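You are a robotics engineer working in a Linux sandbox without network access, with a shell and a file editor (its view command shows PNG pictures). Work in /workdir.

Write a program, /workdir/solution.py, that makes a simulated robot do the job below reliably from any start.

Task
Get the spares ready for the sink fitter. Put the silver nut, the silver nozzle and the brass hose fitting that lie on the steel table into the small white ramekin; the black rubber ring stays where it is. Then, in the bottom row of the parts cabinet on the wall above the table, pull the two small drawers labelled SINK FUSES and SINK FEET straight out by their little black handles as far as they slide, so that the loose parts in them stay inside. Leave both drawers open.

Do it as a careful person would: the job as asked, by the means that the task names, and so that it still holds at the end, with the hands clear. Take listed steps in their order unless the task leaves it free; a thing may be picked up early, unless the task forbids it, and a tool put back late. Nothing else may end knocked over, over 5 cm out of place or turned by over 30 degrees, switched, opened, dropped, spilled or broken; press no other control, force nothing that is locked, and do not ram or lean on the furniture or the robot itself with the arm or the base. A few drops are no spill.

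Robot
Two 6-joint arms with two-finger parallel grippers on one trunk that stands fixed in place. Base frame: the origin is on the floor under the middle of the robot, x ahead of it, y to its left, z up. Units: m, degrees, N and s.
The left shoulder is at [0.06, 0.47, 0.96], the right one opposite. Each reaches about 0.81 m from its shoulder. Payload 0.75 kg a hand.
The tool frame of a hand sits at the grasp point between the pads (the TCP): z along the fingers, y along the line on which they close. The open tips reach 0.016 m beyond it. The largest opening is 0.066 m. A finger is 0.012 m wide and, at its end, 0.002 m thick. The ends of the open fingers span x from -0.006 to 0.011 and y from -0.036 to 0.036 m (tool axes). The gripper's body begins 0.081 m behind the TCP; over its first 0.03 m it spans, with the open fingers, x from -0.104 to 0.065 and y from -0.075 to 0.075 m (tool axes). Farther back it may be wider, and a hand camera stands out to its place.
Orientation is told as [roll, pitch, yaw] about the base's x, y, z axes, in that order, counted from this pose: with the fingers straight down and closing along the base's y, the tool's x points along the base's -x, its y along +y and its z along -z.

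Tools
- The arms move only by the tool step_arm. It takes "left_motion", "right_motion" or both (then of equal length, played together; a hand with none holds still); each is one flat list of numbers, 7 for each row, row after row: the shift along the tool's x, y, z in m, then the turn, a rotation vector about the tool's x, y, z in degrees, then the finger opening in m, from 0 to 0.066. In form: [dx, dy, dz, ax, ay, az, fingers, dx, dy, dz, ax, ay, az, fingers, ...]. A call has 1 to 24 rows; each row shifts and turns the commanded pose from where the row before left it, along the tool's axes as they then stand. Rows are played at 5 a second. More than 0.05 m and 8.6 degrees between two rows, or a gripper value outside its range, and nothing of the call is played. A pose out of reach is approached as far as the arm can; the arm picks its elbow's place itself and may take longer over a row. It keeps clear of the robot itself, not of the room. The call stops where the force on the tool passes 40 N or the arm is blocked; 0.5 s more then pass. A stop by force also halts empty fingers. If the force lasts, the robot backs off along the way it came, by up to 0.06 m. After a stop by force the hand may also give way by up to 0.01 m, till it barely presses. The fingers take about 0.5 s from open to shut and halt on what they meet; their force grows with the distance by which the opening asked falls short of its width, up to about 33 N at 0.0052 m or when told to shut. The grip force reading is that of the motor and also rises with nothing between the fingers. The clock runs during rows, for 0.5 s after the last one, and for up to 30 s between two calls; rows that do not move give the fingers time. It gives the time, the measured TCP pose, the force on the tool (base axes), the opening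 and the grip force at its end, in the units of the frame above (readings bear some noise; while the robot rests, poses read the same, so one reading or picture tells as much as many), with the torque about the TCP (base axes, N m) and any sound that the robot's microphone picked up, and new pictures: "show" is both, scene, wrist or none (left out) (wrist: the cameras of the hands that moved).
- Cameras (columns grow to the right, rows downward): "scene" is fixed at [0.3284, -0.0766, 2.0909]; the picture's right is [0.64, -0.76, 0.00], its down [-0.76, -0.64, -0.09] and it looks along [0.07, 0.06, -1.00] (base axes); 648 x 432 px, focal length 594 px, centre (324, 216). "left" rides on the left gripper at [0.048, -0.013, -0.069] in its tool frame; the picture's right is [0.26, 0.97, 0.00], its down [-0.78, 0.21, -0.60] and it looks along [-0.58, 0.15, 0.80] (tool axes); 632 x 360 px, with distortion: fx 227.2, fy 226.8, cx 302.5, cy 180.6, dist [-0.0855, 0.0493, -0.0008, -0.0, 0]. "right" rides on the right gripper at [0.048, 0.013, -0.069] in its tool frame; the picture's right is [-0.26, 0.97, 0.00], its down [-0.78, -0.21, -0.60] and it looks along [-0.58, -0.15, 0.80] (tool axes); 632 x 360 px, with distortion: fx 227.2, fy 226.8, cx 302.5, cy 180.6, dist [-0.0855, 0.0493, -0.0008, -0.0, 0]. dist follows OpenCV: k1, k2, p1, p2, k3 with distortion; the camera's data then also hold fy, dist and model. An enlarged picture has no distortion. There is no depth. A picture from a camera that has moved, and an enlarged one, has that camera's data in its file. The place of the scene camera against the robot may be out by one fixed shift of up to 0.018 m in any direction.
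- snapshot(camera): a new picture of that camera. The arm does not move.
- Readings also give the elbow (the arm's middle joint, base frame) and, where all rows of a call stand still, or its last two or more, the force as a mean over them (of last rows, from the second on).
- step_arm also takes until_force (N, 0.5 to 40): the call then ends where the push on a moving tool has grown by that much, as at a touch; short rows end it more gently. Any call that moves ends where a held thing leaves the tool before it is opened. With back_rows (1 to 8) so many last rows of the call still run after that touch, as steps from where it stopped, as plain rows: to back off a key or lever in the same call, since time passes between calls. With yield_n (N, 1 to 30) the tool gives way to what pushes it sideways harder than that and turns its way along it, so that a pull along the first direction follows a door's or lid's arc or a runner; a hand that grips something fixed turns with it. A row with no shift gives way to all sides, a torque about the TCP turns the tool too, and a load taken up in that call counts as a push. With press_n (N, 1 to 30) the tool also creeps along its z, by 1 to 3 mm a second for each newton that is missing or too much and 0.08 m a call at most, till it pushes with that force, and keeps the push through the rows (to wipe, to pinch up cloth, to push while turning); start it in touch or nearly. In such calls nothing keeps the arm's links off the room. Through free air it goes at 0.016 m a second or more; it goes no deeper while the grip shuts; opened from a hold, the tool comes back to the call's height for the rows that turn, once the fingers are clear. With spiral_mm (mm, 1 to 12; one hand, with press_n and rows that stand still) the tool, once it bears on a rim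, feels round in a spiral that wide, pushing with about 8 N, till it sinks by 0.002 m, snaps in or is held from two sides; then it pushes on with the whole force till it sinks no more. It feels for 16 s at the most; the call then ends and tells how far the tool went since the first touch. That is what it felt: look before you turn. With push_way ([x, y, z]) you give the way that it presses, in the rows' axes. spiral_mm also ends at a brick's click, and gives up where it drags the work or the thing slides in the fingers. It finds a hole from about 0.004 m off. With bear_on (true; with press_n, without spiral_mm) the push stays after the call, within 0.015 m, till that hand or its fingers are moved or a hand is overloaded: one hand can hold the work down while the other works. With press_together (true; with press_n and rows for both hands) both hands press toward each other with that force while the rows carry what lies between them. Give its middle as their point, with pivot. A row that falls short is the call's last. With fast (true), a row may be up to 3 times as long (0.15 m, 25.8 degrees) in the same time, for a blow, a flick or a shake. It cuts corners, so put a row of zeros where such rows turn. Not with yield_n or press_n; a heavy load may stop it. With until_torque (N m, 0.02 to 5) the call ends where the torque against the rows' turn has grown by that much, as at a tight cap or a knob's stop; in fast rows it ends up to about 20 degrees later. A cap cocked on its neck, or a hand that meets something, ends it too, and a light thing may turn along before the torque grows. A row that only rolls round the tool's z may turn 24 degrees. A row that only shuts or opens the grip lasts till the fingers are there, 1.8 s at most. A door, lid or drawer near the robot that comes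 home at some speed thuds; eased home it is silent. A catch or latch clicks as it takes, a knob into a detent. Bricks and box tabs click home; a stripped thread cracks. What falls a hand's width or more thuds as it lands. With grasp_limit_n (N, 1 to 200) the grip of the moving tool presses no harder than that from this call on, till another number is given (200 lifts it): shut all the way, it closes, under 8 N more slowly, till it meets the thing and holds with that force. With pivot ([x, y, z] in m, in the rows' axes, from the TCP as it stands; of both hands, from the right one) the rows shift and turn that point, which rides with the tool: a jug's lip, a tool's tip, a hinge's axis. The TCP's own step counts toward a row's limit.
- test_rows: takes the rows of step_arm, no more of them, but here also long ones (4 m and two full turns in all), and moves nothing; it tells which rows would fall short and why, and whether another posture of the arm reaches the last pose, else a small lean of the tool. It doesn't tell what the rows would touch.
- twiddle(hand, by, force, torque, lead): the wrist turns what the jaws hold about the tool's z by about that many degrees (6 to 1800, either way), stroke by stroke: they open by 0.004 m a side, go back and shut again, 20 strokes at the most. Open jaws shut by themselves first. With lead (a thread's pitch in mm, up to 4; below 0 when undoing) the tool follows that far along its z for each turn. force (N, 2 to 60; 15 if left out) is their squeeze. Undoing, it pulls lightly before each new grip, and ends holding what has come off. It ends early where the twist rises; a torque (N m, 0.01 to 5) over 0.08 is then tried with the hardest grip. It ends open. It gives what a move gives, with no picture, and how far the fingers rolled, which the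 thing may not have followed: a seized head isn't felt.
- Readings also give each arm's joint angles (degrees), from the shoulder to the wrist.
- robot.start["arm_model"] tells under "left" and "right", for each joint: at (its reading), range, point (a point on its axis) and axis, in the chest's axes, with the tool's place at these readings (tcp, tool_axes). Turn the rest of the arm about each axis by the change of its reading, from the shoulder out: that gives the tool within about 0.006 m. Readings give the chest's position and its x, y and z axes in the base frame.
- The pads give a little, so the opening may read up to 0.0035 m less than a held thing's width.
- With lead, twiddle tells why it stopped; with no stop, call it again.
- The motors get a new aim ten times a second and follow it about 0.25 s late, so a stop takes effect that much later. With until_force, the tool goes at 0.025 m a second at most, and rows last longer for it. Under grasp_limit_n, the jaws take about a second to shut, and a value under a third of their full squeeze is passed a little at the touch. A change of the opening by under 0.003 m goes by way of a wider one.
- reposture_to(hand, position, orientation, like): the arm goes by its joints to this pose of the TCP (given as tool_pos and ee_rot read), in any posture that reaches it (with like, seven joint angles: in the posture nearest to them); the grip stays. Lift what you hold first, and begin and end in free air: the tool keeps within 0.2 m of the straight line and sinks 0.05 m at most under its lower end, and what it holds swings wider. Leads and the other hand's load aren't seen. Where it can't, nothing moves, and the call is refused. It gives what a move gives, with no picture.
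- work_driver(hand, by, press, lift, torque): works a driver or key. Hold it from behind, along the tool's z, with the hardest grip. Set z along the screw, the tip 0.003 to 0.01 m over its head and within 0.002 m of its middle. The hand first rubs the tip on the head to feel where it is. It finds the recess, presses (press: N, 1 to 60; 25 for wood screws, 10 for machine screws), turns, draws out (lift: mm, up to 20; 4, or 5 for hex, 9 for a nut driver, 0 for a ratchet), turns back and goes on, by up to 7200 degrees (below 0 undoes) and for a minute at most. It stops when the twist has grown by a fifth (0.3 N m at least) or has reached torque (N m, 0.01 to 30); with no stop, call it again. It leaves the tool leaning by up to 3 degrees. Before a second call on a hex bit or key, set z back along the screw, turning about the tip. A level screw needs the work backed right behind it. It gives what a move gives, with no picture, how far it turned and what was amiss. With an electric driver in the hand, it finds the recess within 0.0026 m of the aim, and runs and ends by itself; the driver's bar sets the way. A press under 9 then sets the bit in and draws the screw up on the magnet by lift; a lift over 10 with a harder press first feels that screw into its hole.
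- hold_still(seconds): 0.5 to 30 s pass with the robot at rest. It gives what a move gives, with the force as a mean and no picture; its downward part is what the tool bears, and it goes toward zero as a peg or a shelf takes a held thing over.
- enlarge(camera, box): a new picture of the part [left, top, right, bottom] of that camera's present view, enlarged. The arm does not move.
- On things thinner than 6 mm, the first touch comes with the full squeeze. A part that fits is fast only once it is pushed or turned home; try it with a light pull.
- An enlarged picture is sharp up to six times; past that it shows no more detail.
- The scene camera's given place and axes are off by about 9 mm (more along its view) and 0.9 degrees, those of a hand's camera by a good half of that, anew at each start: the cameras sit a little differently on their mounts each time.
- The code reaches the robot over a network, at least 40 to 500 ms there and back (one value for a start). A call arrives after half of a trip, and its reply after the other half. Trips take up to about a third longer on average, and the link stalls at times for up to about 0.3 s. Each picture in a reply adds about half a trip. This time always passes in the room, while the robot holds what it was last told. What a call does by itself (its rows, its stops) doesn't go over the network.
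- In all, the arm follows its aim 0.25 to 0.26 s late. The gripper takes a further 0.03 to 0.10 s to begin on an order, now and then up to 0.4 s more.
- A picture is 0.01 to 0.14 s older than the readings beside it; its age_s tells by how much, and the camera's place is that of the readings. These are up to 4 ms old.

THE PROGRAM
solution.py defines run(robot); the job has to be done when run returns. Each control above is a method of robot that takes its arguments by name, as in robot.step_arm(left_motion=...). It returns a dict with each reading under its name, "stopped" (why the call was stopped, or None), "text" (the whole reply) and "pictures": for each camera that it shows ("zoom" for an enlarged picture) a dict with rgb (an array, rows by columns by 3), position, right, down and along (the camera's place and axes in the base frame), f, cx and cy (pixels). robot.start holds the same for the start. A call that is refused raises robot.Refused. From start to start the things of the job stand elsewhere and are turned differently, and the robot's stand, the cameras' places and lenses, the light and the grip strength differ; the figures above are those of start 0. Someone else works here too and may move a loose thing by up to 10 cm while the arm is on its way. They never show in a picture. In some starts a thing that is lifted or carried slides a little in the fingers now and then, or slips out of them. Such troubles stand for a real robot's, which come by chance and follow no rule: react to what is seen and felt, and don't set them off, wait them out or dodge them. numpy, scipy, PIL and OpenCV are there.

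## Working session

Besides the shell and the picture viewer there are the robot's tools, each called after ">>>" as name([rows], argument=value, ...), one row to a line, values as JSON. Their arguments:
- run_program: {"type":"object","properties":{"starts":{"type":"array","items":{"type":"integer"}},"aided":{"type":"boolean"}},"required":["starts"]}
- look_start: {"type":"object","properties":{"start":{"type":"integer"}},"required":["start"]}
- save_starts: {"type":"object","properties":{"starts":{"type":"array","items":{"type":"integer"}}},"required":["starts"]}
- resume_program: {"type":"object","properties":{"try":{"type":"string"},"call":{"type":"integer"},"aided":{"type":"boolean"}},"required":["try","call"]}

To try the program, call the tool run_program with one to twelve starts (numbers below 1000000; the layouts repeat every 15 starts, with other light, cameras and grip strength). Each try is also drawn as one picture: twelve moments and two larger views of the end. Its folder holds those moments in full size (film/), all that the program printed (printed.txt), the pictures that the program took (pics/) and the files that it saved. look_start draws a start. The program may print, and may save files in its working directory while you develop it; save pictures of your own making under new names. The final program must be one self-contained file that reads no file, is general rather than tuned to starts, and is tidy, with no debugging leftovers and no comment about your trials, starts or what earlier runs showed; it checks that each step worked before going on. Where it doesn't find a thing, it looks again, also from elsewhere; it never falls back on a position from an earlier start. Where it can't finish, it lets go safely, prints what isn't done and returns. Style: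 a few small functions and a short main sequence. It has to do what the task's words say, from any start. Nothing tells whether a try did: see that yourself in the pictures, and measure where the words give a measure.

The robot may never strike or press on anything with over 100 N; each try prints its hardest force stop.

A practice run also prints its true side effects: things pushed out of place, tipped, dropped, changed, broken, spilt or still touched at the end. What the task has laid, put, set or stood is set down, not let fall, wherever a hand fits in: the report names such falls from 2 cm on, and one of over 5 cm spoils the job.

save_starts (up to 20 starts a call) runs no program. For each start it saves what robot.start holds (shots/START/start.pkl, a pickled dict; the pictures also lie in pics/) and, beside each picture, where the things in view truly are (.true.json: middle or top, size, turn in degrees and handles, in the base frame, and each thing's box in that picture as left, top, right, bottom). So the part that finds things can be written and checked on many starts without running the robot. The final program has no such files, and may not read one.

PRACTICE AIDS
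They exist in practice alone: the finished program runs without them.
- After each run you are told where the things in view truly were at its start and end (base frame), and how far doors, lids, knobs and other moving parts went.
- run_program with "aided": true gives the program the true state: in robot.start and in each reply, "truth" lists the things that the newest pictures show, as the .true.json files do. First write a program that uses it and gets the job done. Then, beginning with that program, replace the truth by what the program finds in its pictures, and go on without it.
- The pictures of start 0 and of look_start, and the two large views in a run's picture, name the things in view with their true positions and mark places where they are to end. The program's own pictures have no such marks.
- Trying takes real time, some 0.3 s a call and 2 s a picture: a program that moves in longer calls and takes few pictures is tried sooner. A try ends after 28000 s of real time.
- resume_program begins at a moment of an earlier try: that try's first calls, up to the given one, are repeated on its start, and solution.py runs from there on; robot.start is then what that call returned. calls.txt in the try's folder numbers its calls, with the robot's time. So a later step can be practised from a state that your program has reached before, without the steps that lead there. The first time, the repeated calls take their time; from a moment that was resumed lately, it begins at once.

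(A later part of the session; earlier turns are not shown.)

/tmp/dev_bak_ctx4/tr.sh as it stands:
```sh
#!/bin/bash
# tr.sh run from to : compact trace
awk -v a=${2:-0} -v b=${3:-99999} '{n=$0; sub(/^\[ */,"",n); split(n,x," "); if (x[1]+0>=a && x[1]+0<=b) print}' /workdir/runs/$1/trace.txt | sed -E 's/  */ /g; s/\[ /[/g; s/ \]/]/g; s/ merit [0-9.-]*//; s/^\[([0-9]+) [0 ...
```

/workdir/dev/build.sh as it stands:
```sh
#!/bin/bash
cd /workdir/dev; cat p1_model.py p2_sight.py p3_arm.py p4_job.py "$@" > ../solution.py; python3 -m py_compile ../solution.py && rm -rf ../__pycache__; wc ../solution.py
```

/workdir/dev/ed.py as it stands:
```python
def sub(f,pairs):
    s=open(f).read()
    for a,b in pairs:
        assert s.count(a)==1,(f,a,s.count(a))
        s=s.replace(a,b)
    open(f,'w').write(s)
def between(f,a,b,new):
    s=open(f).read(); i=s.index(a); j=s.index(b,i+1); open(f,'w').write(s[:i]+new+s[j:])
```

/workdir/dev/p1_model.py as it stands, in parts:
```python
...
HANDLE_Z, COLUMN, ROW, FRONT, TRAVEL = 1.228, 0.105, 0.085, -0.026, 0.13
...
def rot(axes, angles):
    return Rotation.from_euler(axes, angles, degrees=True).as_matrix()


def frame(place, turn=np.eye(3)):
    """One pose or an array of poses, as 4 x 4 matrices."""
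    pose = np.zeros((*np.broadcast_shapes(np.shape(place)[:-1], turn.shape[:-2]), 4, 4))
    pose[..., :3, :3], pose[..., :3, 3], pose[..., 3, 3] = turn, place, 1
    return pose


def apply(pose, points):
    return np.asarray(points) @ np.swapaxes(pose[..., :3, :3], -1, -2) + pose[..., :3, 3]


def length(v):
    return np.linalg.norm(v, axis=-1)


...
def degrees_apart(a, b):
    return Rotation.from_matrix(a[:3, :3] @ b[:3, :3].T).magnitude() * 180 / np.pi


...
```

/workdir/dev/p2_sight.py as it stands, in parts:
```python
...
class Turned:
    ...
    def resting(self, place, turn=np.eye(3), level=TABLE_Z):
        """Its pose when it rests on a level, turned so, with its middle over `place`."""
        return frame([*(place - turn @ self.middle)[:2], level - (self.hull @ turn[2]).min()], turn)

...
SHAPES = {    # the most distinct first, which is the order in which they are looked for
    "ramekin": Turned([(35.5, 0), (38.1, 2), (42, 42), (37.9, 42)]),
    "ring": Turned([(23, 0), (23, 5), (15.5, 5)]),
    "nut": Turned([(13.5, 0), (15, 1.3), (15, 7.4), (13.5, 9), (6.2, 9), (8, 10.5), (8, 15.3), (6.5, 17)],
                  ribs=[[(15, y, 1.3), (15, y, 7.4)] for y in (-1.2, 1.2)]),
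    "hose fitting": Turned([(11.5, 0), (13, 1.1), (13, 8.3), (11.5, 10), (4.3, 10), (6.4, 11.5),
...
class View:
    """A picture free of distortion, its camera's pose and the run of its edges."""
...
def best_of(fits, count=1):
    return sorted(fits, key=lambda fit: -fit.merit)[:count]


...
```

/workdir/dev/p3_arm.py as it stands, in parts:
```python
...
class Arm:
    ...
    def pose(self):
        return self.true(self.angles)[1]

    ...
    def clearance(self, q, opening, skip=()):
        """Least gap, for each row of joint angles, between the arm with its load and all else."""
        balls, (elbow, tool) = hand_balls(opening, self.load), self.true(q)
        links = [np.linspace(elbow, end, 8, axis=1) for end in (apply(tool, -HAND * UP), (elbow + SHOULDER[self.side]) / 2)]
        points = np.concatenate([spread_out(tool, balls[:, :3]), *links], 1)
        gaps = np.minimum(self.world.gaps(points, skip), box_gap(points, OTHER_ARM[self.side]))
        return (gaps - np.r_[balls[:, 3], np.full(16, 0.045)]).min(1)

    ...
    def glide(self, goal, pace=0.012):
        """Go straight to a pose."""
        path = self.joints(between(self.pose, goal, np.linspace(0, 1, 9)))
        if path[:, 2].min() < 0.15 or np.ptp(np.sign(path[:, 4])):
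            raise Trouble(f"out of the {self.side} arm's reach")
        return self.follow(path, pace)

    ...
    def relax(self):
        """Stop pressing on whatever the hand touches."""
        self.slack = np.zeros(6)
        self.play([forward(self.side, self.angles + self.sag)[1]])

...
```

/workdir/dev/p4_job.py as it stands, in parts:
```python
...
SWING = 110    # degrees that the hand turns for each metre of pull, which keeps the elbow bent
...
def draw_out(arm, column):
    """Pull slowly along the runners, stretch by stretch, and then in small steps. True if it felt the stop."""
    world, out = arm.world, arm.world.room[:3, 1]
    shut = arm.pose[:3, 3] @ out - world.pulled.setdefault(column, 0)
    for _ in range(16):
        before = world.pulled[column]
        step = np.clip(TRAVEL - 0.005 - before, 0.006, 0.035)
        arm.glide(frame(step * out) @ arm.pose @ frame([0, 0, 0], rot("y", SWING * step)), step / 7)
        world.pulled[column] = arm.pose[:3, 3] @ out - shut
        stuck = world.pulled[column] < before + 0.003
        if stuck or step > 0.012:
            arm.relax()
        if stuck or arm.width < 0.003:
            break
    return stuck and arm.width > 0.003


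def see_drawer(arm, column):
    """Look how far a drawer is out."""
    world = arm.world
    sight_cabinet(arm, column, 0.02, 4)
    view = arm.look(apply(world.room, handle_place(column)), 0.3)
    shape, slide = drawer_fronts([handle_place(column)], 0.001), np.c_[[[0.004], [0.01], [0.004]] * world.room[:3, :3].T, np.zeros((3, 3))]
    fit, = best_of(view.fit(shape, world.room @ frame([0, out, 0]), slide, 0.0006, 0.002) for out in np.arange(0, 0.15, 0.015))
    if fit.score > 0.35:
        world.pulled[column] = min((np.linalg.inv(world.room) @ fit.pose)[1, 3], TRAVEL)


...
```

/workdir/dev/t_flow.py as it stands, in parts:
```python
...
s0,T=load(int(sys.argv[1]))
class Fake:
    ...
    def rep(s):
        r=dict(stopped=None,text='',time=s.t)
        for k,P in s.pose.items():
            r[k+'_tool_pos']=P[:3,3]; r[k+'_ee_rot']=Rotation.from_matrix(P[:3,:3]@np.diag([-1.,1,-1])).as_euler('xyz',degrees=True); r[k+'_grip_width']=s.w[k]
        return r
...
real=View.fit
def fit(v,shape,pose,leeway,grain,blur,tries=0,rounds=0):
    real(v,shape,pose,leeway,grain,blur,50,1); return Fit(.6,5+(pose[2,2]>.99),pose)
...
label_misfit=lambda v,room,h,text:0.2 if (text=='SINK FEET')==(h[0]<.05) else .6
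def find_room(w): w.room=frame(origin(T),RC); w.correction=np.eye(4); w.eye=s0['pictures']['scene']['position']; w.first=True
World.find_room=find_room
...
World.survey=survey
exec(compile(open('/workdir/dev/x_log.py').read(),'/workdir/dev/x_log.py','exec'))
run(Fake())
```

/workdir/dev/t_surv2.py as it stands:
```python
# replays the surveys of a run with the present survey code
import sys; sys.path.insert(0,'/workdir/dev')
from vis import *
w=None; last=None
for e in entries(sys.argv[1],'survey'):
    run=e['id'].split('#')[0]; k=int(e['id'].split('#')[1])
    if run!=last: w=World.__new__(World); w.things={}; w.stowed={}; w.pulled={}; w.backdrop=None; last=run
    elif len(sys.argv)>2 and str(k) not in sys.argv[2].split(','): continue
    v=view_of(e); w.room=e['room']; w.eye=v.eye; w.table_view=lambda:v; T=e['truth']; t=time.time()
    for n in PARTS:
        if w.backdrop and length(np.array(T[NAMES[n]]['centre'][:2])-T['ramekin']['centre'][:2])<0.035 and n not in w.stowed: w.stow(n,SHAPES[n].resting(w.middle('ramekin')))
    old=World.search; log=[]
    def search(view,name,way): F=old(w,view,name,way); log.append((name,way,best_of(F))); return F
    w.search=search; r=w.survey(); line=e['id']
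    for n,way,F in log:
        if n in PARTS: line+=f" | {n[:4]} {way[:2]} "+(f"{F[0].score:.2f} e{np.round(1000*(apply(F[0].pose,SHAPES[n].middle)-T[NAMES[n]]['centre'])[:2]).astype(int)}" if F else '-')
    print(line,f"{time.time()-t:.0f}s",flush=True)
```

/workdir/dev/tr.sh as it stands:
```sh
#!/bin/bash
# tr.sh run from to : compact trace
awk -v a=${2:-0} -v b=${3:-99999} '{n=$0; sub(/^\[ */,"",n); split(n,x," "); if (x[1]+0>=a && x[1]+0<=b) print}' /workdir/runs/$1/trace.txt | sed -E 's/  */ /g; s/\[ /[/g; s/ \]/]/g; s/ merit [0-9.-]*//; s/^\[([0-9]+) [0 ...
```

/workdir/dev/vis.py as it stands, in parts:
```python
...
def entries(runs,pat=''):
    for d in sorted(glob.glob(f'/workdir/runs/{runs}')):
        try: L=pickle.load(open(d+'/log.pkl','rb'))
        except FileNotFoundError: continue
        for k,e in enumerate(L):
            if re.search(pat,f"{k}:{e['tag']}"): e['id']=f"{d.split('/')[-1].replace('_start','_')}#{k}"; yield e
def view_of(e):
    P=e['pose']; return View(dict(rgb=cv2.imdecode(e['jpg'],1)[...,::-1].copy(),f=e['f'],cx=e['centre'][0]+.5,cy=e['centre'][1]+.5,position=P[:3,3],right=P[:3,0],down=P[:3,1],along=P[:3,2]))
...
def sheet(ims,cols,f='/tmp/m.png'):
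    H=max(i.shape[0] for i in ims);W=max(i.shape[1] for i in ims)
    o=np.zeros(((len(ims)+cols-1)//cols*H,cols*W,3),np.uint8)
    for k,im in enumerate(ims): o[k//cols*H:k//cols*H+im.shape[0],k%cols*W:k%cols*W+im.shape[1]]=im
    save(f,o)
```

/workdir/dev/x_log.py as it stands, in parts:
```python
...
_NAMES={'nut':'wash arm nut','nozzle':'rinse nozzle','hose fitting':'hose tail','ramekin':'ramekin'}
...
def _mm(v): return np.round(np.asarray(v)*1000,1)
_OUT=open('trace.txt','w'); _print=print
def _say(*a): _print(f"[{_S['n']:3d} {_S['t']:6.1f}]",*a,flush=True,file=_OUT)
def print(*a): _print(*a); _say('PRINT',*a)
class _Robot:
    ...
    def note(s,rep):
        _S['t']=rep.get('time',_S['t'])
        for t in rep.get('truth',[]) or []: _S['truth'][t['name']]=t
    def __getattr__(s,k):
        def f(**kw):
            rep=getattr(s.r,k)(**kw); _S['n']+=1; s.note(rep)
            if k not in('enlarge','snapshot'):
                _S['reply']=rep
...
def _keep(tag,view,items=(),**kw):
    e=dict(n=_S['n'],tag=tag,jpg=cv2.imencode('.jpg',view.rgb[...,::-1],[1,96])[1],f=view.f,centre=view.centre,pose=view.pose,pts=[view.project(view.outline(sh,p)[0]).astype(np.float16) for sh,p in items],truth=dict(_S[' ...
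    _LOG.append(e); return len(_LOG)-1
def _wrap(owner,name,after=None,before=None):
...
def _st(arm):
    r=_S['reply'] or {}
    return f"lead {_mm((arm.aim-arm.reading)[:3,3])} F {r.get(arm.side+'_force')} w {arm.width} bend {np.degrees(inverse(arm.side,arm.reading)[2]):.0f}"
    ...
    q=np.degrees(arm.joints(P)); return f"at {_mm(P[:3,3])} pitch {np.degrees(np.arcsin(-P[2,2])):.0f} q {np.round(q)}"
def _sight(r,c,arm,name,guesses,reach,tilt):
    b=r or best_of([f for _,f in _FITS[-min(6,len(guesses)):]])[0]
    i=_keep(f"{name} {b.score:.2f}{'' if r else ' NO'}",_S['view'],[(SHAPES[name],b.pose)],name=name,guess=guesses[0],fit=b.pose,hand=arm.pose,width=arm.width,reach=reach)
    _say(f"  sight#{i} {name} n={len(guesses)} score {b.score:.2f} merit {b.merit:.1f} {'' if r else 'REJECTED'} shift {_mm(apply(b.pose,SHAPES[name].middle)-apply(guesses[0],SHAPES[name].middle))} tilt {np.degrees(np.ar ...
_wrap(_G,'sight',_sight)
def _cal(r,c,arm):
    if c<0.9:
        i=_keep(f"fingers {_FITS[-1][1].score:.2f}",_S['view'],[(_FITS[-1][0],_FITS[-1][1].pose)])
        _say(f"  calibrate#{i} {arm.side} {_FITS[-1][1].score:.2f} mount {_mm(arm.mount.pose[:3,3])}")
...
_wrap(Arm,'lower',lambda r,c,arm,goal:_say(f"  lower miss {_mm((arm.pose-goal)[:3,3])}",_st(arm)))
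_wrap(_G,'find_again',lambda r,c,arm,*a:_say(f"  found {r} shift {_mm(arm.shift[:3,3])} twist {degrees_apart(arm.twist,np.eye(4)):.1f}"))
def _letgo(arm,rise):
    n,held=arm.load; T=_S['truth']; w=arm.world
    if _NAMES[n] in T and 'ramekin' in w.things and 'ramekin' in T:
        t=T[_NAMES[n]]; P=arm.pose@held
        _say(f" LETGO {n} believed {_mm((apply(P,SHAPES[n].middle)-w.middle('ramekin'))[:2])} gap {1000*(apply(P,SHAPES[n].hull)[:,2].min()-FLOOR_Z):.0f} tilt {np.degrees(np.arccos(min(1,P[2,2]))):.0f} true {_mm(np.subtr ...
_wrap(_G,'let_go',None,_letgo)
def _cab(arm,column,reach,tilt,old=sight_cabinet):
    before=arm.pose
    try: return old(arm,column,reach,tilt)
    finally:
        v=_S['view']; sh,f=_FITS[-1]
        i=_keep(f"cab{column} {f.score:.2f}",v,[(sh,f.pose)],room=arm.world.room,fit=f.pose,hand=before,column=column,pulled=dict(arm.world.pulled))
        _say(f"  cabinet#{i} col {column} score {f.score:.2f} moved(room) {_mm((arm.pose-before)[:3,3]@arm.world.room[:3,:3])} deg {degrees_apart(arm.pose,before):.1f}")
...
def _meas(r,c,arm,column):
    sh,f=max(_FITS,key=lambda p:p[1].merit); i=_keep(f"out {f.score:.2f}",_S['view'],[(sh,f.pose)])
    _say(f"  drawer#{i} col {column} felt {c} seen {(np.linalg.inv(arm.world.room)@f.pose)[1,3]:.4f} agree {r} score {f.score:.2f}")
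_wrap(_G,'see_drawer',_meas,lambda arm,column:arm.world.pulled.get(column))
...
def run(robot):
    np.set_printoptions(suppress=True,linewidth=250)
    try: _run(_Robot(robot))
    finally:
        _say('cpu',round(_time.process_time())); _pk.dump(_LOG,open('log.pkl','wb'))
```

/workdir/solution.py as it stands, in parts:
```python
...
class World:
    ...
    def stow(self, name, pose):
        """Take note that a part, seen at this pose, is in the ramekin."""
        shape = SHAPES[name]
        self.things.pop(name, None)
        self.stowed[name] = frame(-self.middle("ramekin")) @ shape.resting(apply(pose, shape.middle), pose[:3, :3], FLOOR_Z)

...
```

```bash
cd /workdir/dev; cat > /tmp/e3.py <<'EOF'
import sys; sys.path.insert(0,'/workdir/dev')
from ed import *
f='p4_job.py'
between(f,"        arm.glide(frame(step * out) @ arm.pose @","def see_drawer(",'''        if step > 0.012:
            arm.relax()
        arm.glide(frame(step * out) @ arm.pose @ frame([0, 0, 0], rot("y", SWING * step)), step / 7)
        world.pulled[column] = arm.pose[:3, 3] @ out - shut
        stuck, holding = world.pulled[column] < before + 0.003, arm.width > 0.003
        if stuck or not holding:
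            break
    arm.relax()
    return stuck and holding


''')
f='x_log.py'
sub(f,[("        for t in rep.get('truth',[]) or []: _S['truth'][t['name']]=t\n",
"""        for t in rep.get('truth',[]) or []:
            o=_S['truth'].get(t['name']); _S['truth'][t['name']]=t
            if o and 'centre' in t and 'drawer' not in t['name'] and t['name']!=_S.get('held') and length(np.subtract(t['centre'],o['centre']))>0.003:
                _say('   TRUTH MOVED',t['name'],_mm(np.subtract(t['centre'],o['centre'])),'tilt',t.get('tilt'))
""")])
between(f,"def _sight(r,c","def _cal(",'''def _seen(kind,fit,arm,name,guess,reach,ok):
    sh=SHAPES[name]
    i=_keep(f"{kind} {name} {fit.score:.2f}{'' if ok else ' NO'}",_S['view'],[(sh,fit.pose)],name=name,guess=guess,fit=fit.pose,hand=arm.pose,q=arm.angles,side=arm.side,width=arm.width,reach=reach,load=arm.load,room=arm.world.room)
    _say(f"  {kind}#{i} {name} r{reach*1000:.0f} score {fit.score:.2f} {'' if ok else 'NONE'} shift {_mm(apply(fit.pose,sh.middle)-apply(guess,sh.middle))} tilt {np.degrees(np.arccos(min(fit.pose[2,2],1))):.1f}")
_wrap(_G,'find',lambda r,c,arm,name,place,reach:_seen('find',r if r.score else best_of([f for _,f in _FITS])[0],arm,name,SHAPES[name].resting(place),reach,r.score))
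_wrap(_G,'track',lambda r,c,arm,name,pose,reach,tilt:_seen('load' if tilt>10 else 'track',r,arm,name,pose,reach,1))
''')
sub(f,[("    if c<0.9:","    if c<0.9 and not arm.load:"),
("""_wrap(_G,'find_again',lambda r,c,arm,*a:_say(f"  found {r} shift {_mm(arm.shift[:3,3])} twist {degrees_apart(arm.twist,np.eye(4)):.1f}"))""",
"""def _err(arm): return f"offsets {np.degrees(arm.offsets).round(1)} shift {_mm(arm.shift)}"
_wrap(_G,'face',lambda r,c,arm,*a:_say("  faced",_err(arm)))
_wrap(_G,'pick_up',lambda r,c,arm,*a:_say("  picked",_err(arm)))
_wrap(Arm,'fingers',None,lambda arm,o:o==0 and _S.update(held=_NAMES.get(_S.get('want'))))
_wrap(_G,'pick_up',None,lambda arm,name:_S.update(want=name,held=None))"""),
("def _letgo(arm,rise):","def _letgo(arm):"),
("""print(f"[""","""print(f"[""") if 0 else ("agree {r} score","score"),
("""shift {_mm(arm.shift[:3,3])} twist {degrees_apart(arm.twist,np.eye(4)):.1f}"))""","""{_err(arm)}"))"""),
("room=arm.world.room,fit=f.pose,hand=before,","room=arm.world.room,fit=f.pose,hand=before,q=arm.angles,side=arm.side,"),
("_wrap(_G,'let_go',None,_letgo)","_wrap(_G,'let_go',lambda *a:_S.update(held=None),_letgo)\n_wrap(Arm,'detour',lambda r,c,arm,end:abs(r[15]-(r[0]+r[-1])/2).max()>1e-6 and _say(f\"  detour via {np.degrees(r[15]-(r[0]+r[-1])/2).round()} least gap {1000*arm.clearance(r,arm.grip).min():.0f}\"))\n_wrap(Arm,'glide',lambda r,c,arm,goal,*a:arm.grip==0 and not arm.load and _say(f\"   pull {r} moved(room) {_mm((arm.pose-c)[:3,3]@arm.world.room[:3,:3])}\",_st(arm)),lambda arm,*a:arm.pose)"),
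("        _say('cpu',round(_time.process_time()));","        import resource; _say('cpu',round(_time.process_time()),'MB',resource.getrusage(0).ru_maxrss//1024);"),
])
f='t_flow.py'
sub(f,[("def fit(v,shape,pose,leeway,grain,blur,tries=0,rounds=0):","def fit(v,shape,pose,leeway,grain,blur,tries=0,rounds=0,toll=0):"),
("w.eye=s0['pictures']['scene']['position'];","w.scene=View(s0['pictures']['scene']);")])
sub('t_surv2.py',[("w.eye=v.eye;","w.scene=v;"),("w.stow(n,","w.note(n,")])
EOF
python3 /tmp/e3.py; export OMP_NUM_THREADS=1 OPENBLAS_NUM_THREADS=1; time python3 t_flow.py 6 | tail; cut -c1-200 /tmp/trace.txt | head -150
```

```text
Not done: SINK FUSES is not fully open; SINK FEET is not fully open.
[  0    0.0] room [ 548. -226.    0.] 45.0
[  1    2.3]   back_off right [-35.1  35.1   0. ]
[  2    6.0]  travel right at [ 151.4 -218.8 1055.9] pitch 75 q [ 70. -16. 107.   0.  74.  -0.] miss [-0.   0.1 -0.3] lead [-1.5 -1.3  1.8] F None w 0.066 bend 107
[  3    9.5]  travel left at [ 151.4  218.8 1055.9] pitch 75 q [-70. -16. 107.  -0.  74.   0.] miss [ 0.4  0.  -0.2] lead [-1.5  1.3  1.8] F None w 0.066 bend 107
[ 10    9.5] survey#0 cpu 0s  | MISSING ['ramekin', 'ring', 'nut', 'hose fitting', 'nozzle']
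[ 10    9.5] == pick_up left ['nut']
[ 11   10.8]   fingers 0.0460 moved [ 0. -0.  0.] lead [-1.5  1.3  1.8] F None w 0.046 bend 107
[ 12   14.9]  travel left at [446.6 -48.4 975.1] pitch 60 q [-52.  54.  34.  -3.  62.   7.] miss [-0.5 -0.1  5.5] lead [  2.1  -0.7 -10.7] F None w 0.046 bend 35
[ 13   14.9]   calibrate#1 left 0.60 mount [0. 0. 0.]
[ 14   14.9]   find#2 nut r40 score 0.60  shift [0. 0. 0.] tilt 0.0
[ 14   14.9]   faced offsets [0. 0. 0. 0. 0. 0.] shift [-0.  0.  0.]
[ 15   17.6]  travel left at [399.1 -76.6 945.5] pitch 40 q [-58.  43.  68.  -0.  19.   0.] miss [ 0.1  0.1 -5.4] lead [-1.5 -0.2 11.4] F None w 0.046 bend 68
[ 15   17.6]   settle True calls 0 miss [ 0.1  0.1 -5.4] deg 0.5 lead [-1.5 -0.2 11.4] F None w 0.046 bend 68
[ 16   17.6]   track#3 nut r16 score 0.60  shift [0. 0. 0.] tilt 0.0
[ 17   19.7]   settle True calls 1 miss [ 0.  -0.   1.4] deg 0.3 lead [ -1.2  -0.8 -12.2] F None w 0.046 bend 59
[ 18   19.7]   track#4 nut r8 score 0.60  shift [0. 0. 0.] tilt 0.0
[ 19   21.6]   settle True calls 1 miss [-0.   0.  -0.1] deg 0.4 lead [ -1.5  -0.4 -12.9] F None w 0.046 bend 53
[ 20   21.6]   track#5 nut r4 score 0.60  shift [0. 0. 0.] tilt 0.0
[ 21   22.9]   fingers 0.0000 moved [ 0. -0.  0.] lead [ -1.5  -0.4 -12.9] F None w 0.014 bend 53
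[ 22   25.0]   picked offsets [0. 0. 0. 0. 0. 0.] shift [ 0. -0.  0.]
[ 22   25.0] == put_in_ramekin left []
[ 22   25.0]   detour via [-1. -4.  2. -1. -2.  2.] least gap 42
[ 23   28.3]  travel left at [545.6   0.1 990.5] pitch 50 q [-43.  54.  35.  -4.  51.   7.] miss [-0.1 -0.1  1.2] lead [  1.6   0.3 -12.4] F None w 0.014 bend 35
[ 24   28.3]   find#6 ramekin r20 score 0.60  shift [0. 0. 0.] tilt 0.0
[ 24   28.3]   faced offsets [0. 0. 0. 0. 0. 0.] shift [ 0. -0.  0.]
[ 25   28.3]   load#7 nut r10 score 0.60  shift [0. 0. 0.] tilt 9.5
[ 25   28.3]   release plan fall 16 slot [17.2 -8.9] held [17.1  0.  21.3] at [645.5  12.2 928.6] pitch 30 q [-38.  65.  37.  -1.  18.   1.]
[ 26   31.2]  travel left at [640.7  14.6 961.9] pitch 30 q [-38.  61.  37.  -1.  21.   1.] miss [ 0.  -0.   1.2] lead [  0.7   1.9 -18.6] F None w 0.014 bend 37
[ 26   31.2]   settle True calls 0 miss [ 0.  -0.   1.2] deg 0.1 lead [  0.7   1.9 -18.6] F None w 0.014 bend 37
[ 27   31.2]   track#8 ramekin r10 score 0.60  shift [0. 0. 0.] tilt 0.0
[ 28   31.2]   load#9 nut r10 score 0.60  shift [0. 0. 0.] tilt 10.4
[ 28   31.2]   release plan fall 16 slot [17.2 -8.9] held [17.1  0.  21.3] at [645.5  12.2 928.6] pitch 30 q [-38.  65.  37.  -1.  18.   1.]
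[ 29   32.5]  travel left at [640.7  14.6 961.9] pitch 30 q [-38.  61.  37.  -1.  21.   1.] miss [ 0.  -0.  -0.1] lead [  0.6   1.9 -18.6] F None w 0.014 bend 37
[ 29   32.5]   settle True calls 0 miss [ 0.  -0.  -0.1] deg 0.0 lead [  0.6   1.9 -18.6] F None w 0.014 bend 37
[ 30   32.5]   track#10 ramekin r10 score 0.60  shift [0. 0. 0.] tilt 0.0
[ 33   36.8]   lower miss [ 0.1 -0.1  0.2] lead [ 0.1  0.  -0.7] F None w 0.014 bend 37
[ 34   38.1]   fingers 0.0230 moved [-0.  0. -0.] lead [ 0.1  0.  -0.7] F None w 0.023 bend 37
[ 36   46.5]  travel left at [ 151.4  218.8 1055.9] pitch 75 q [-70. -16. 107.  -0.  74.   0.] miss [-0.2  0.7  2.6] lead [-1.3  2.7  1.5] F None w 0.023 bend 107
[ 43   46.5] survey#11 cpu 0s  | MISSING ['ramekin', 'ring', 'nut', 'hose fitting', 'nozzle']
[ 43   46.5] == pick_up right ['nozzle']
[ 44   47.8]   fingers 0.0460 moved [ 0.  0. -0.] lead [-1.5 -1.3  1.8] F None w 0.046 bend 107
[ 45   52.1]  travel right at [530.2 -68.9 982.6] pitch 65 q [40. 50. 39.  3. 66. -7.] miss [-0.5  0.1  5.2] lead [  2.3   0.4 -10. ] F None w 0.046 bend 39
[ 46   52.1]   calibrate#12 right 0.60 mount [0. 0. 0.]
[ 47   52.1]   find#13 nozzle r40 score 0.60  shift [0. 0. 0.] tilt 0.0
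[ 47   52.1]   faced offsets [0. 0. 0. 0. 0. 0.] shift [ 0. -0.  0.]
[ 48   54.4]  travel right at [490.6 -28.2 959.9] pitch 50 q [46. 41. 65. -0. 35.  0.] miss [ 0.2 -0.  -4.8] lead [-1.5  0.3 10.5] F None w 0.046 bend 65
[ 48   54.4]   settle True calls 0 miss [ 0.2 -0.  -4.8] deg 0.4 lead [-1.5  0.3 10.5] F None w 0.046 bend 65
[ 49   54.4]   track#14 nozzle r16 score 0.60  shift [0. 0. 0.] tilt 0.0
[ 50   56.3]   settle True calls 1 miss [0.  0.  1.3] deg 0.3 lead [ -0.3   1.6 -10.6] F None w 0.046 bend 59
[ 51   56.3]   track#15 nozzle r8 score 0.60  shift [0. 0. 0.] tilt 0.0
[ 52   58.0]   settle True calls 1 miss [-0.1 -0.1 -0.1] deg 0.3 lead [ -0.5   1.5 -11. ] F None w 0.046 bend 54
[ 53   58.0]   track#16 nozzle r4 score 0.60  shift [0. 0. 0.] tilt 0.0
[ 54   59.3]   fingers 0.0000 moved [0. 0. 0.] lead [ -0.5   1.5 -11. ] F None w 0.014 bend 54
[ 55   61.4]   picked offsets [0. 0. 0. 0. 0. 0.] shift [0. 0. 0.]
[ 55   61.4] == put_in_ramekin right []
[ 56   63.9]  travel right at [608.9 -66.4 977.6] pitch 50 q [38. 56. 34. -6. 50. 10.] miss [-0.1  0.1  1.7] lead [  1.7  -1.2 -12.5] F None w 0.014 bend 34
[ 57   63.9]   find#17 ramekin r20 score 0.60  shift [0. 0. 0.] tilt 0.0
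[ 57   63.9]   faced offsets [0. 0. 0. 0. 0. 0.] shift [0. 0. 0.]
[ 58   63.9]   load#18 nozzle r10 score 0.60  shift [0. 0. 0.] tilt 0.5
[ 58   63.9]   release plan fall 16 slot [-13.3 -10.4] held [19.8 -0.  27.4] at [613.1  -1.  935.6] pitch 35 q [ 43.  62.  38. -24.  27.  29.]
[ 58   63.9]   detour via [-1. -4.  2. -1. -2.  2.] least gap 23
[ 59   66.2]  travel right at [617.9   2.6 968.3] pitch 35 q [ 43.  63.  31. -19.  34.  24.] miss [ 0.1 -0.2  0.3] lead [ -0.3   2.1 -13.2] F None w 0.014 bend 31
[ 59   66.2]   settle True calls 0 miss [ 0.1 -0.2  0.3] deg 0.0 lead [ -0.3   2.1 -13.2] F None w 0.014 bend 31
[ 60   66.2]   track#19 ramekin r10 score 0.60  shift [0. 0. 0.] tilt 0.0
[ 61   66.2]   load#20 nozzle r10 score 0.60  shift [0. 0. 0.] tilt 15.4
[ 61   66.2]   release plan fall 16 slot [-13.3 -10.4] held [19.8 -0.  27.4] at [613.1  -1.  935.6] pitch 35 q [ 43.  62.  38. -24.  27.  29.]
[ 62   67.5]  travel right at [617.9   2.6 968.3] pitch 35 q [ 43.  63.  31. -19.  34.  24.] miss [-0.  -0.   0.1] lead [ -0.3   2.1 -13.3] F None w 0.014 bend 31
[ 62   67.5]   settle True calls 0 miss [-0.  -0.   0.1] deg 0.0 lead [ -0.3   2.1 -13.3] F None w 0.014 bend 31
[ 63   67.5]   track#21 ramekin r10 score 0.60  shift [0. 0. 0.] tilt 0.0
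[ 66   72.0]   lower miss [0.  0.  1.5] lead [-0.1  0.1  0.6] F None w 0.014 bend 38
[ 67   73.3]   fingers 0.0230 moved [0. 0. 0.] lead [-0.1  0.1  0.6] F None w 0.023 bend 38
[ 69   81.3]  travel right at [ 151.4 -218.8 1055.9] pitch 75 q [ 70. -16. 107.   0.  74.  -0.] miss [-0.2 -0.7  2.5] lead [-2.  -2.5  1.5] F None w 0.023 bend 107
[ 76   81.3] survey#22 cpu 0s  | MISSING ['ramekin', 'ring', 'nut', 'hose fitting', 'nozzle']
[ 76   81.3] == pick_up left ['hose fitting']
[ 77   82.6]   fingers 0.0460 moved [-0.   0.   0.1] lead [-1.3  2.7  1.4] F None w 0.046 bend 107
[ 78   86.7]  travel left at [486.   21.  988.8] pitch 65 q [-49.  51.  35.   8.  70. -20.] miss [-0.2 -0.  -0.8] lead [  2.6  -0.2 -10. ] F None w 0.046 bend 35
[ 79   86.7]   calibrate#23 left 0.60 mount [0. 0. 0.]
[ 80   86.7]   find#24 hose fitting r20 score 0.60  shift [0. 0. 0.] tilt 0.0
[ 80   86.7]   faced offsets [0. 0. 0. 0. 0. 0.] shift [ 0. -0.  0.]
[ 81   89.6]  travel left at [462.2  -8.9 962. ] pitch 40 q [-50.  39.  72.  -0.  19.   0.] miss [ 0.2  0.  -5. ] lead [-1.8 -0.3 10.8] F None w 0.046 bend 72
[ 81   89.6]   settle True calls 0 miss [ 0.2  0.  -5. ] deg 0.4 lead [-1.8 -0.3 10.8] F None w 0.046 bend 72
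[ 82   89.6]   track#25 hose fitting r16 score 0.60  shift [0. 0. 0.] tilt 0.0
[ 83   91.5]   settle True calls 1 miss [-0.1 -0.   1.5] deg 0.3 lead [ -1.   -1.3 -11.6] F None w 0.046 bend 65
[ 84   91.5]   track#26 hose fitting r8 score 0.60  shift [0. 0. 0.] tilt 0.0
[ 85   93.2]   settle True calls 1 miss [-0.  -0.  -0.1] deg 0.3 lead [ -1.3  -1.  -12.3] F None w 0.046 bend 59
[ 86   93.2]   track#27 hose fitting r4 score 0.60  shift [0. 0. 0.] tilt 0.0
[ 87   94.5]   fingers 0.0000 moved [ 0. -0.  0.] lead [ -1.3  -1.  -12.3] F None w 0.014 bend 59
[ 88   96.6]   picked offsets [0. 0. 0. 0. 0. 0.] shift [ 0. -0.  0.]
[ 88   96.6] == put_in_ramekin left []
[ 89   99.1]  travel left at [545.6   0.1 990.5] pitch 50 q [-43.  54.  35.  -4.  51.   7.] miss [-0.1  0.   1.4] lead [  1.6   0.3 -12.4] F None w 0.014 bend 35
[ 90   99.1]   find#28 ramekin r20 score 0.60  shift [0. 0. 0.] tilt 0.0
[ 90   99.1]   faced offsets [0. 0. 0. 0. 0. 0.] shift [ 0. -0.  0.]
[ 91   99.1]   load#29 hose fitting r10 score 0.60  shift [0. 0. 0.] tilt 9.6
[ 91   99.1]   release plan fall 7 slot [-3.9 19.9] held [29.7 -0.  31.9] at [627.9  38.3 935.3] pitch 40 q [-37.  60.  40.  -2.  30.   3.]
[ 91   99.1]   detour via [-0. -2.  2. -3. -1.  1.] least gap 18
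[ 92  101.4]  travel left at [629.1  32.3 977.4] pitch 40 q [-37.  60.  31.  -1.  39.   2.] miss [-0.1  0.   0.4] lead [  2.3   0.7 -12.9] F None w 0.014 bend 31
[ 92  101.4]   settle True calls 0 miss [-0.1  0.   0.4] deg 0.0 lead [  2.3   0.7 -12.9] F None w 0.014 bend 31
[ 93  101.4]   track#30 ramekin r10 score 0.60  shift [0. 0. 0.] tilt 0.0
[ 94  101.4]   load#31 hose fitting r10 score 0.60  shift [0. 0. 0.] tilt 0.3
[ 94  101.4]   release plan fall 7 slot [-3.9 19.9] held [29.7 -0.  31.9] at [627.9  38.3 935.3] pitch 40 q [-37.  60.  40.  -2.  30.   3.]
[ 95  102.7]  travel left at [629.1  32.3 977.4] pitch 40 q [-37.  60.  31.  -1.  39.   2.] miss [-0.  0.  0.] lead [  2.3   0.7 -12.9] F None w 0.014 bend 31
[ 95  102.7]   settle True calls 0 miss [-0.  0.  0.] deg 0.0 lead [  2.3   0.7 -12.9] F None w 0.014 bend 31
[ 96  102.7]   track#32 ramekin r10 score 0.60  shift [0. 0. 0.] tilt 0.0
[ 99  107.2]   lower miss [ 0.  -0.   1.4] lead [0.  0.1 0.5] F None w 0.014 bend 40
[100  108.5]   fingers 0.0230 moved [0. 0. 0.] lead [0.  0.1 0.5] F None w 0.023 bend 40
[102  116.7]  travel left at [ 151.4  218.8 1055.9] pitch 75 q [-70. -16. 107.  -0.  74.   0.] miss [-0.2  0.7  2.4] lead [-1.3  2.7  1.5] F None w 0.023 bend 107
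[109  116.7] survey#33 cpu 0s  | MISSING ['ramekin', 'ring', 'nut', 'hose fitting', 'nozzle']
[109  116.7] == find_drawers right []
[110  118.0]   fingers 0.0660 moved [-0.  -0.   0.1] lead [-1.9 -2.5  1.4] F None w 0.066 bend 107
[111  120.7]  travel right at [ 202.3  -79.  1145. ] pitch 32 q [ 70. -10. 102.  -0.  30.   0.] miss [ 0.2  0.7 -2.1] lead [ 0.2  4.1 -3.6] F None w 0.066 bend 102
[113  124.2]  travel right at [ 415.2 -150.3 1205.9] pitch -20 q [ 64.  20.  92.  64. -81.  12.] miss [-0.9 -3.5  4.6] lead [ 2.7  2.5 -5.9] F None w 0.066 bend 92
[114  124.2]   calibrate#34 right 0.60 mount [0. 0. 0.]
[115  124.2]   cabinet#35 col 0 score 0.60 moved(room) [-0.  0.  0.] deg 0.0
[117  124.2]   corner last phantom 0.60 offsets [ 2.   2.2 -5.  -3.2  5.3  3.9] shift [56.  16.9 76.7]
[118  126.3]  travel right at [ 450.6 -185.6 1205.9] pitch -20 q [ 61.  16. 116.  65. -94.  24.] miss [ 0.1  0.3 -0.4] lead [-1.4 -4.4  4.3] F None w 0.066 bend 116
[119  126.3]   cabinet#36 col 0 score 0.60 moved(room) [-8.9 -4.   0.7] deg 5.3
[120  126.3]   label#37 SINK FUSES 0.60
[120  126.3]   label# SINK FEET 0.20
[121  128.6]  travel right at [ 524.8 -111.4 1205.9] pitch -20 q [ 57.  36.  84.  67. -89.  13.] miss [-0.2 -0.4  1.1] lead [ 2.9  2.1 -7.6] F None w 0.066 bend 84
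[122  128.6]   cabinet#38 col 1 score 0.60 moved(room) [-2.4 -1.1 -0.4] deg 1.5
[123  128.6]   label#39 SINK FUSES 0.20
[123  128.6]   label# SINK FEET 0.60
[123  128.6] == pull_drawer right [1]
[124  129.9]   fingers 0.0320 moved [ 0. -0. -0.] lead [ 2.9  2.1 -7.6] F None w 0.032 bend 84
[125  131.2]  travel right at [ 524.8 -111.4 1205.9] pitch -20 q [ 57.  37.  81.  68. -90.  12.] miss [ 0.2  0.2 -1.1] lead [ 0.8  3.2 -7.2] F None w 0.032 bend 81
[126  131.2]   cabinet#40 col 1 score 0.60 moved(room) [-1.2 -0.8 -1.3] deg 1.4
[127  133.5]   settle True calls 1 miss [ 0.   0.3 -1.2] deg 1.6 lead [-1.  -2.7 11.1] F None w 0.032 bend 81
[128  133.5]   cabinet#41 col 1 score 0.60 moved(room) [-0.  -0.2 -0.4] deg 1.8
[129  135.4]   settle True calls 1 miss [-0.1 -0.2  1.4] deg 0.1 lead [ 3.5  2.2 -8.1] F None w 0.032 bend 77
[130  135.4]   cabinet#42 col 1 score 0.60 moved(room) [0. 0. 0.] deg 0.3
[130  135.4]   settle True calls 0 miss [-0.1 -0.2  1.4] deg 0.2 lead [ 3.5  2.2 -8.1] F None w 0.032 bend 77
[131  136.7]   fingers 0.0000 moved [0. 0. 0.] lead [ 3.5  2.2 -8.1] F None w 0.014 bend 77
[133  140.3]    pull True moved(room) [ 0.  34.9  0.4] lead [-2.9 -1.6  7.3] F None w 0.014 bend 78
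[135  143.9]    pull True moved(room) [ 0.  34.9  0.4] lead [-2.9 -1.8  7.3] F None w 0.014 bend 79
[137  147.5]    pull True moved(room) [-0.1 34.8 -0.1] lead [-2.5 -1.5 10.2] F None w 0.014 bend 79
[139  151.1]    pull True moved(room) [ 0.2 20.3 -1. ] lead [-0.9  0.9  3.8] F None w 0.014 bend 78
[140  153.8]    pull True moved(room) [ 0.   6.  -0.1] lead [-0.9  0.9  3.9] F None w 0.014 bend 78
[141  156.5]    pull True moved(room) [-0.  6.  0.] lead [-0.9  0.9  3.9] F None w 0.014 bend 78
[142  159.2]    pull True moved(room) [-0.   6.   0.1] lead [-0.9  0.9  3.8] F None w 0.014 bend 78
[143  161.9]    pull True moved(room) [-0.   6.   0.2] lead [-0.9  1.   3.6] F None w 0.014 bend 78
[144  164.6]    pull True moved(room) [-0.1  6.   0.3] lead [-0.9  1.1  3.2] F None w 0.014 bend 77
[145  167.3]    pull True moved(room) [-0.1  6.   0.4] lead [-0.8  1.2  2.8] F None w 0.014 bend 77
[146  170.0]    pull True moved(room) [-0.1  6.   0.6] lead [-0.7  1.4  2.1] F None w 0.014 bend 77
[147  172.7]    pull True moved(room) [  7.4 -27.7  11.7] lead [-20.7  25.5  -8.2] F None w 0.014 bend 79
[148  173.6]   draw_out True felt 0.1391 lead [-0.   0.1  0.1] F None w 0.014 bend 79
[149  174.9]   fingers 0.0320 moved [0. 0. 0.] lead [-0.   0.1  0.1] F None w 0.032 bend 79
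[151  177.0]   cabinet#43 col 1 score 0.60 moved(room) [0.1 0.2 0.1] deg 0.3
[152  177.0]   drawer#44 col 1 felt 0.13908455060636293 seen 0.0000 score 0.60
[152  177.0] == pull_drawer right [1]
[153  178.3]   fingers 0.0320 moved [-0. -0.  0.] lead [-2.7 -3.2  7.1] F None w 0.032 bend 88
real	0m17.213s
user	0m16.888s
sys	0m0.172s
```

```bash
cd /workdir/dev; cat > /tmp/e4.py <<'EOF'
import sys; sys.path.insert(0,'/workdir/dev')
from ed import *
sub('p4_job.py',[('''    for _ in range(16):
        before = world.pulled[column]
''','''    stuck = False
    while not stuck and arm.width > 0.003 and world.pulled[column] < TRAVEL + 0.02:
        before = world.pulled[column]
'''),
('''        stuck, holding = world.pulled[column] < before + 0.003, arm.width > 0.003
        if stuck or not holding:
            break
''','''        stuck = world.pulled[column] < before + 0.003
'''),("    return stuck and holding","    return stuck and arm.width > 0.003")])
EOF
python3 /tmp/e4.py; export OMP_NUM_THREADS=1 OPENBLAS_NUM_THREADS=1
(python3 t_surv2.py '014_start21[67]' > /tmp/s1.txt; python3 t_surv2.py '014_start230' >> /tmp/s1.txt; python3 t_surv2.py '013_start21[012]' 0 >> /tmp/s1.txt ) & (python3 t_surv2.py '014_start22[34]' > /tmp/s2.txt;  python3 t_surv2.py '014_start22[12]' 0 >> /tmp/s2.txt; python3 t_surv2.py '013_start21[345]' 0 >> /tmp/s2.txt); wait; cat /tmp/s1.txt /tmp/s2.txt | sed -E 's/\[ */[/g; s/  */ /g'
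```

```text
014_216#0 | nut up 0.63 e[-3 5] | hose up 0.42 e[-3 4] | nozz up 0.59 e[-2 5] 5s
014_216#12 | nut le 0.51 e[-1 4] | hose up 0.42 e[-3 4] | nozz up 0.59 e[-2 5] 7s
014_216#23 | nut le 0.42 e[-5 4] | hose up 0.42 e[-4 4] | nozz le 0.48 e[-1 5] 9s
014_216#33 | nut le 0.42 e[-1 5] | hose le 0.45 e[-3 4] | nozz le 0.47 e[-2 4] 9s
014_217#0 | nut up 0.53 e[-14 -11] | hose up 0.53 e[-17 -11] | nozz up 0.52 e[-17 -9] 4s
014_217#13 | nut le 0.49 e[-17 -10] | hose up 0.52 e[-16 -11] | nozz up 0.52 e[-16 -10] 5s
014_217#23 | nut le 0.49 e[-14 -11] | hose up 0.53 e[-14 -13] | nozz le 0.38 e[-14 -11] | nozz up - | nozz fa - 17s
014_217#27 | nut le 0.48 e[-14 -11] | hose up 0.53 e[-15 -12] | nozz le 0.38 e[-13 -11] | nozz up - | nozz fa - 17s
014_217#34 | nut le 0.49 e[-16 -11] | hose up 0.60 e[-21 -9] | nozz le 0.38 e[-17 -10] | nozz up - | nozz fa - 22s
014_217#36 | nut le 0.49 e[-14 -11] | hose up 0.60 e[-20 -9] | nozz le 0.38 e[-12 -11] | nozz up - | nozz fa - 19s
014_217#49 | nut le 0.45 e[-13 -11] | hose le 0.33 e[-19 -9] | hose up - | hose fa - | nozz le 0.40 e[-13 -11] 25s
014_230#0 | nut up 0.60 e[-11 -11] | hose up 0.40 e[-10 -6] | nozz up 0.63 e[-10 -10] 6s
014_230#9 | nut up 0.60 e[-11 -11] | hose up 0.40 e[-10 -6] | nozz up 0.63 e[-10 -10] 6s
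014_230#15 | nut up 0.60 e[-11 -12] | hose up 0.40 e[-10 -6] | nozz up 0.63 e[-10 -9] 5s
014_230#30 | nut le 0.62 e[-9 -11] | hose up 0.40 e[-10 -6] | nozz up 0.63 e[-10 -10] 6s
014_230#33 | nut le 0.63 e[-9 -11] | hose up 0.40 e[-10 -7] | nozz up 0.63 e[-10 -11] 5s
014_230#44 | nut le 0.60 e[-8 -11] | hose up 0.40 e[-10 -7] | nozz le 0.42 e[-8 -11] 7s
014_230#46 | nut le 0.61 e[-9 -11] | hose up 0.41 e[-10 -6] | nozz le 0.42 e[-8 -11] 7s
014_230#59 | nut le 0.60 e[-9 -10] | hose le 0.44 e[-11 -8] | nozz le 0.42 e[-8 -12] 9s
013_210#0 | nut up 0.63 e[-4 -6] | hose up 0.39 e[-2 -3] | hose fa 0.52 e[-1 0] | hose le - | nozz up 0.63 e[-4 -4] 21s
013_211#0 | nut up 0.53 e[-2 -12] | hose up 0.49 e[-9 -9] | nozz up 0.57 e[-8 -8] 5s
013_212#0 | nut up 0.58 e[-10 -7] | hose up 0.54 e[-16 -5] | nozz up 0.58 e[-17 -7] 4s
014_223#0 | nut up 0.62 e[6 0] | hose up 0.54 e[0 -1] | nozz up 0.54 e[5 0] 5s
014_223#12 | nut le 0.50 e[5 -1] | hose up 0.54 e[0 -1] | nozz up 0.53 e[6 0] 7s
014_223#23 | nut le 0.47 e[4 -1] | hose up 0.54 e[0 -1] | nozz le 0.37 e[3 -2] | nozz up - | nozz fa 0.33 e[5 -2] 18s
014_223#32 | nut le 0.46 e[6 -1] | hose up - | hose fa - | hose le - | nozz le - | nozz up - | nozz fa - 30s
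014_224#0 | nut up 0.60 e[0 1] | hose up 0.45 e[-3 0] | nozz up 0.56 e[-4 0] 4s
014_224#7 | nut up - | nut fa 0.34 e[63 -57] | nut le - | hose up 0.42 e[-3 0] | nozz up 0.56 e[-3 0] 29s
014_224#9 | nut up 0.64 e[0 1] | hose up 0.44 e[-3 0] | nozz up 0.56 e[-3 0] 5s
014_224#27 | nut le 0.47 e[2 2] | hose up 0.45 e[-3 0] | nozz up 0.56 e[-3 0] 5s
014_224#37 | nut le 0.47 e[-1 0] | hose up 0.44 e[-3 0] | nozz le 0.35 e[3 4] | nozz up 0.34 e[-2 0] | nozz fa - 17s
014_224#48 | nut le 0.49 e[2 2] | hose le 0.49 e[-2 0] | nozz le 0.34 e[4 4] | nozz up - | nozz fa 0.33 e[-6 3] 19s
014_221#0 | nut up 0.58 e[2 -17] | hose up 0.46 e[1 -18] | nozz up 0.59 e[3 -18] 4s
014_222#0 | nut up 0.58 e[13 -1] | hose up 0.47 e[11 1] | nozz up 0.54 e[11 -1] 5s
013_213#0 | nut up 0.57 e[2 -5] | hose up 0.49 e[2 -3] | nozz up 0.58 e[2 -5] 5s
013_214#0 | nut up 0.49 e[1 -5] | hose up 0.41 e[4 0] | nozz up 0.57 e[5 -1] 6s
013_215#0 | nut up 0.54 e[5 -14] | hose up 0.42 e[8 -11] | nozz up 0.58 e[7 -11] 5s
```

```bash
cd /workdir/dev; ./tr.sh 014_start224 0 50 | cut -c1-220; export OMP_NUM_THREADS=1; cat > /tmp/v.py <<'EOF'
import sys; sys.path.insert(0,'/workdir/dev')
from vis import *
ims=[]
for e in entries('014_start224','^(0|7|9):survey'):
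    v=view_of(e); ims.append(cv2.resize(v.rgb,None,fx=.5,fy=.5,interpolation=cv2.INTER_AREA)); print(e['truth']['wash arm nut'])
sheet(ims,3)
EOF
python3 /tmp/v.py
```

```text
0 room [474.6 -154.8 0] 44.9
1 back_off right [-34.3 34.3 -1.3]
2 travel right at [151.4 -218.8 1055.9] pitch 75 q [70 -16 107 0 74 -0] miss [-3.8 -1.1 -3.5] lead [-0.4 0.3 8.8] F [0.9, 1.7, -9.4] w 0.0662 bend 108
3 travel left at [151.4 218.8 1055.9] pitch 75 q [-70 -16 107 -0 74 0] miss [0.7 0.6 -2.8] lead [-1.8 0.7 4.4] F [4.6, -11.4, 6.1] w 0.0659 bend 107
10 survey#0 cpu 5s rame 0.49 e[4 4]; ring 0.51; nut 0.65 e[0 1]; hose 0.49 e[-1 1]; nozz 0.56 e[-2 1]
10 == pick_up right ['nut']
11 fingers 0.0460 moved [-0.6 -0.1 4] lead [0.2 0.4 4.8] F [2.6, 4.9, -0.3] w 0.046 bend 107
12 travel right at [345.7 -216.6 994.6] pitch 50 q [42 -4 117 0 27 -0] miss [2.3 -2.4 -3.3] lead [1 -0.9 -3.1] F [0.7, 1.8, 7.0] w 0.046 bend 117
13 calibrate#1 right 0.97 mount [5.2 -3 1.2]
14 sight#2 nut n=1 score 0.53 shift [1.2 -5.4 -7.3] tilt 2.1
14 found True shift [-1.8 1.5 4.5] twist 2.1
15 travel right at [390.8 -176.6 953.9] pitch 50 q [42 12 109 -3 21 2] miss [0.3 -3.8 -2.9] lead [1.8 5 1.9] F [-7.5, -8.8, 0.4] w 0.046 bend 110
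15 settle True calls 0 miss [0.3 -3.8 -2.9] deg 0.4 lead [1.8 5 1.9] F [-7.5, -8.8, 0.4] w 0.046 bend 110
16 sight#3 nut n=1 score 0.63 shift [1.9 -2.2 0.6] tilt 0.8
17 settle True calls 1 miss [-1.1 -1.2 -1] deg 0.8 lead [2.7 4.5 1.7] F [-9.1, -9.6, 1.8] w 0.046 bend 107
18 sight#4 nut n=1 score 0.59 shift [1.1 -0.9 -0.5] tilt 0.6
20 settle True calls 2 miss [0.7 -0.4 -0.5] deg 1.3 lead [0.5 4.3 2] F [-6.0, -7.5, 0.9] w 0.046 bend 104
21 sight#5 nut n=1 score 0.45 shift [0 -0.5 0.5] tilt 0.6
22 fingers 0.0000 moved [0.5 -0 -0.5] lead [0.9 2.9 1.9] F [-5.3, -5.9, 0.8] w 0.0146 bend 104
23 == put_in_ramekin right []
24 travel right at [481.9 3.3 991.1] pitch 55 q [47 47 45 3 55 -9] miss [1 -1.8 -2.6] lead [-0.5 3.7 4.9] F [-16.1, -17.5, -5.1] w 0.0146 bend 45
25 sight#6 ramekin n=1 score 0.34 REJECTED shift [26.5 8 -22.1] tilt 7.5
25 found False shift [-4.5 4.4 3.9] twist 2.7
32 survey#7 cpu 1s | MISSING ['ramekin']
32 == put_on_table right []
34 sight#8 nut n=1 score 0.51 shift [-0.9 -0 0.4] tilt 6.1
35 travel right at [446.8 -137.2 948.1] pitch 50 q [40 23 94 -2 24 -1] miss [0.7 -2.1 4.4] lead [-0.1 -0.7 15.3] F [12.1, 11.9, -2.5] w 0.0146 bend 94
35 == set_down right []
38 lower miss [0.4 -0.1 1.9] lead [-0.2 2.2 8.2] F [1.1, 1.9, -1.2] w 0.0146 bend 98
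39 fingers 0.0236 moved [-0.1 -0.3 0] lead [-0.1 2.5 8.2] F [2.2, -0.8, -3.6] w 0.0235 bend 98
40 PRINT the ramekin is no longer where it was
41 travel right at [146.9 -214.4 1059.8] pitch 73 q [70 -16 107 0 74 -0] miss [-2.5 -0.4 5.6] lead [-2.1 -1 2.6] F [5.3, 9.8, 4.3] w 0.0235 bend 107
48 survey#9 cpu 6s rame 0.45 e[4 4]; ring 0.51; nut 0.70 e[0 1]; hose 0.49 e[-1 2]; nozz 0.56 e[-3 0]
48 == pick_up left ['nut']
49 fingers 0.0460 moved [-2.1 1.2 1.6] lead [0.3 -0.5 2.8] F [-0.7, -5.2, 3.3] w 0.0461 bend 107
50 travel left at [384.1 -39.3 975.2] pitch 40 q [-58 34 77 -0 19 -0] miss [6.2 4.9 -11.3] lead [2.7 -3.7 6.1] F [-9.8, 14.2, 0.9] w 0.0461 bend 77
{'name': 'wash arm nut', 'centre': [0.421, -0.151, 0.888], 'size': [0.03, 0.03, 0.017], 'yaw': -136.0, 'tilt': 0, 'foot_top_z': [0.88, 0.897]}
{'name': 'wash arm nut', 'centre': [0.483, -0.001, 0.97], 'size': [0.03, 0.03, 0.017], 'yaw': -125.0, 'tilt': 6, 'foot_top_z': [0.96, 0.98]}
{'name': 'wash arm nut', 'centre': [0.447, -0.139, 0.888], 'size': [0.03, 0.03, 0.017], 'yaw': -137.0, 'tilt': 0, 'foot_top_z': [0.88, 0.897]}
```

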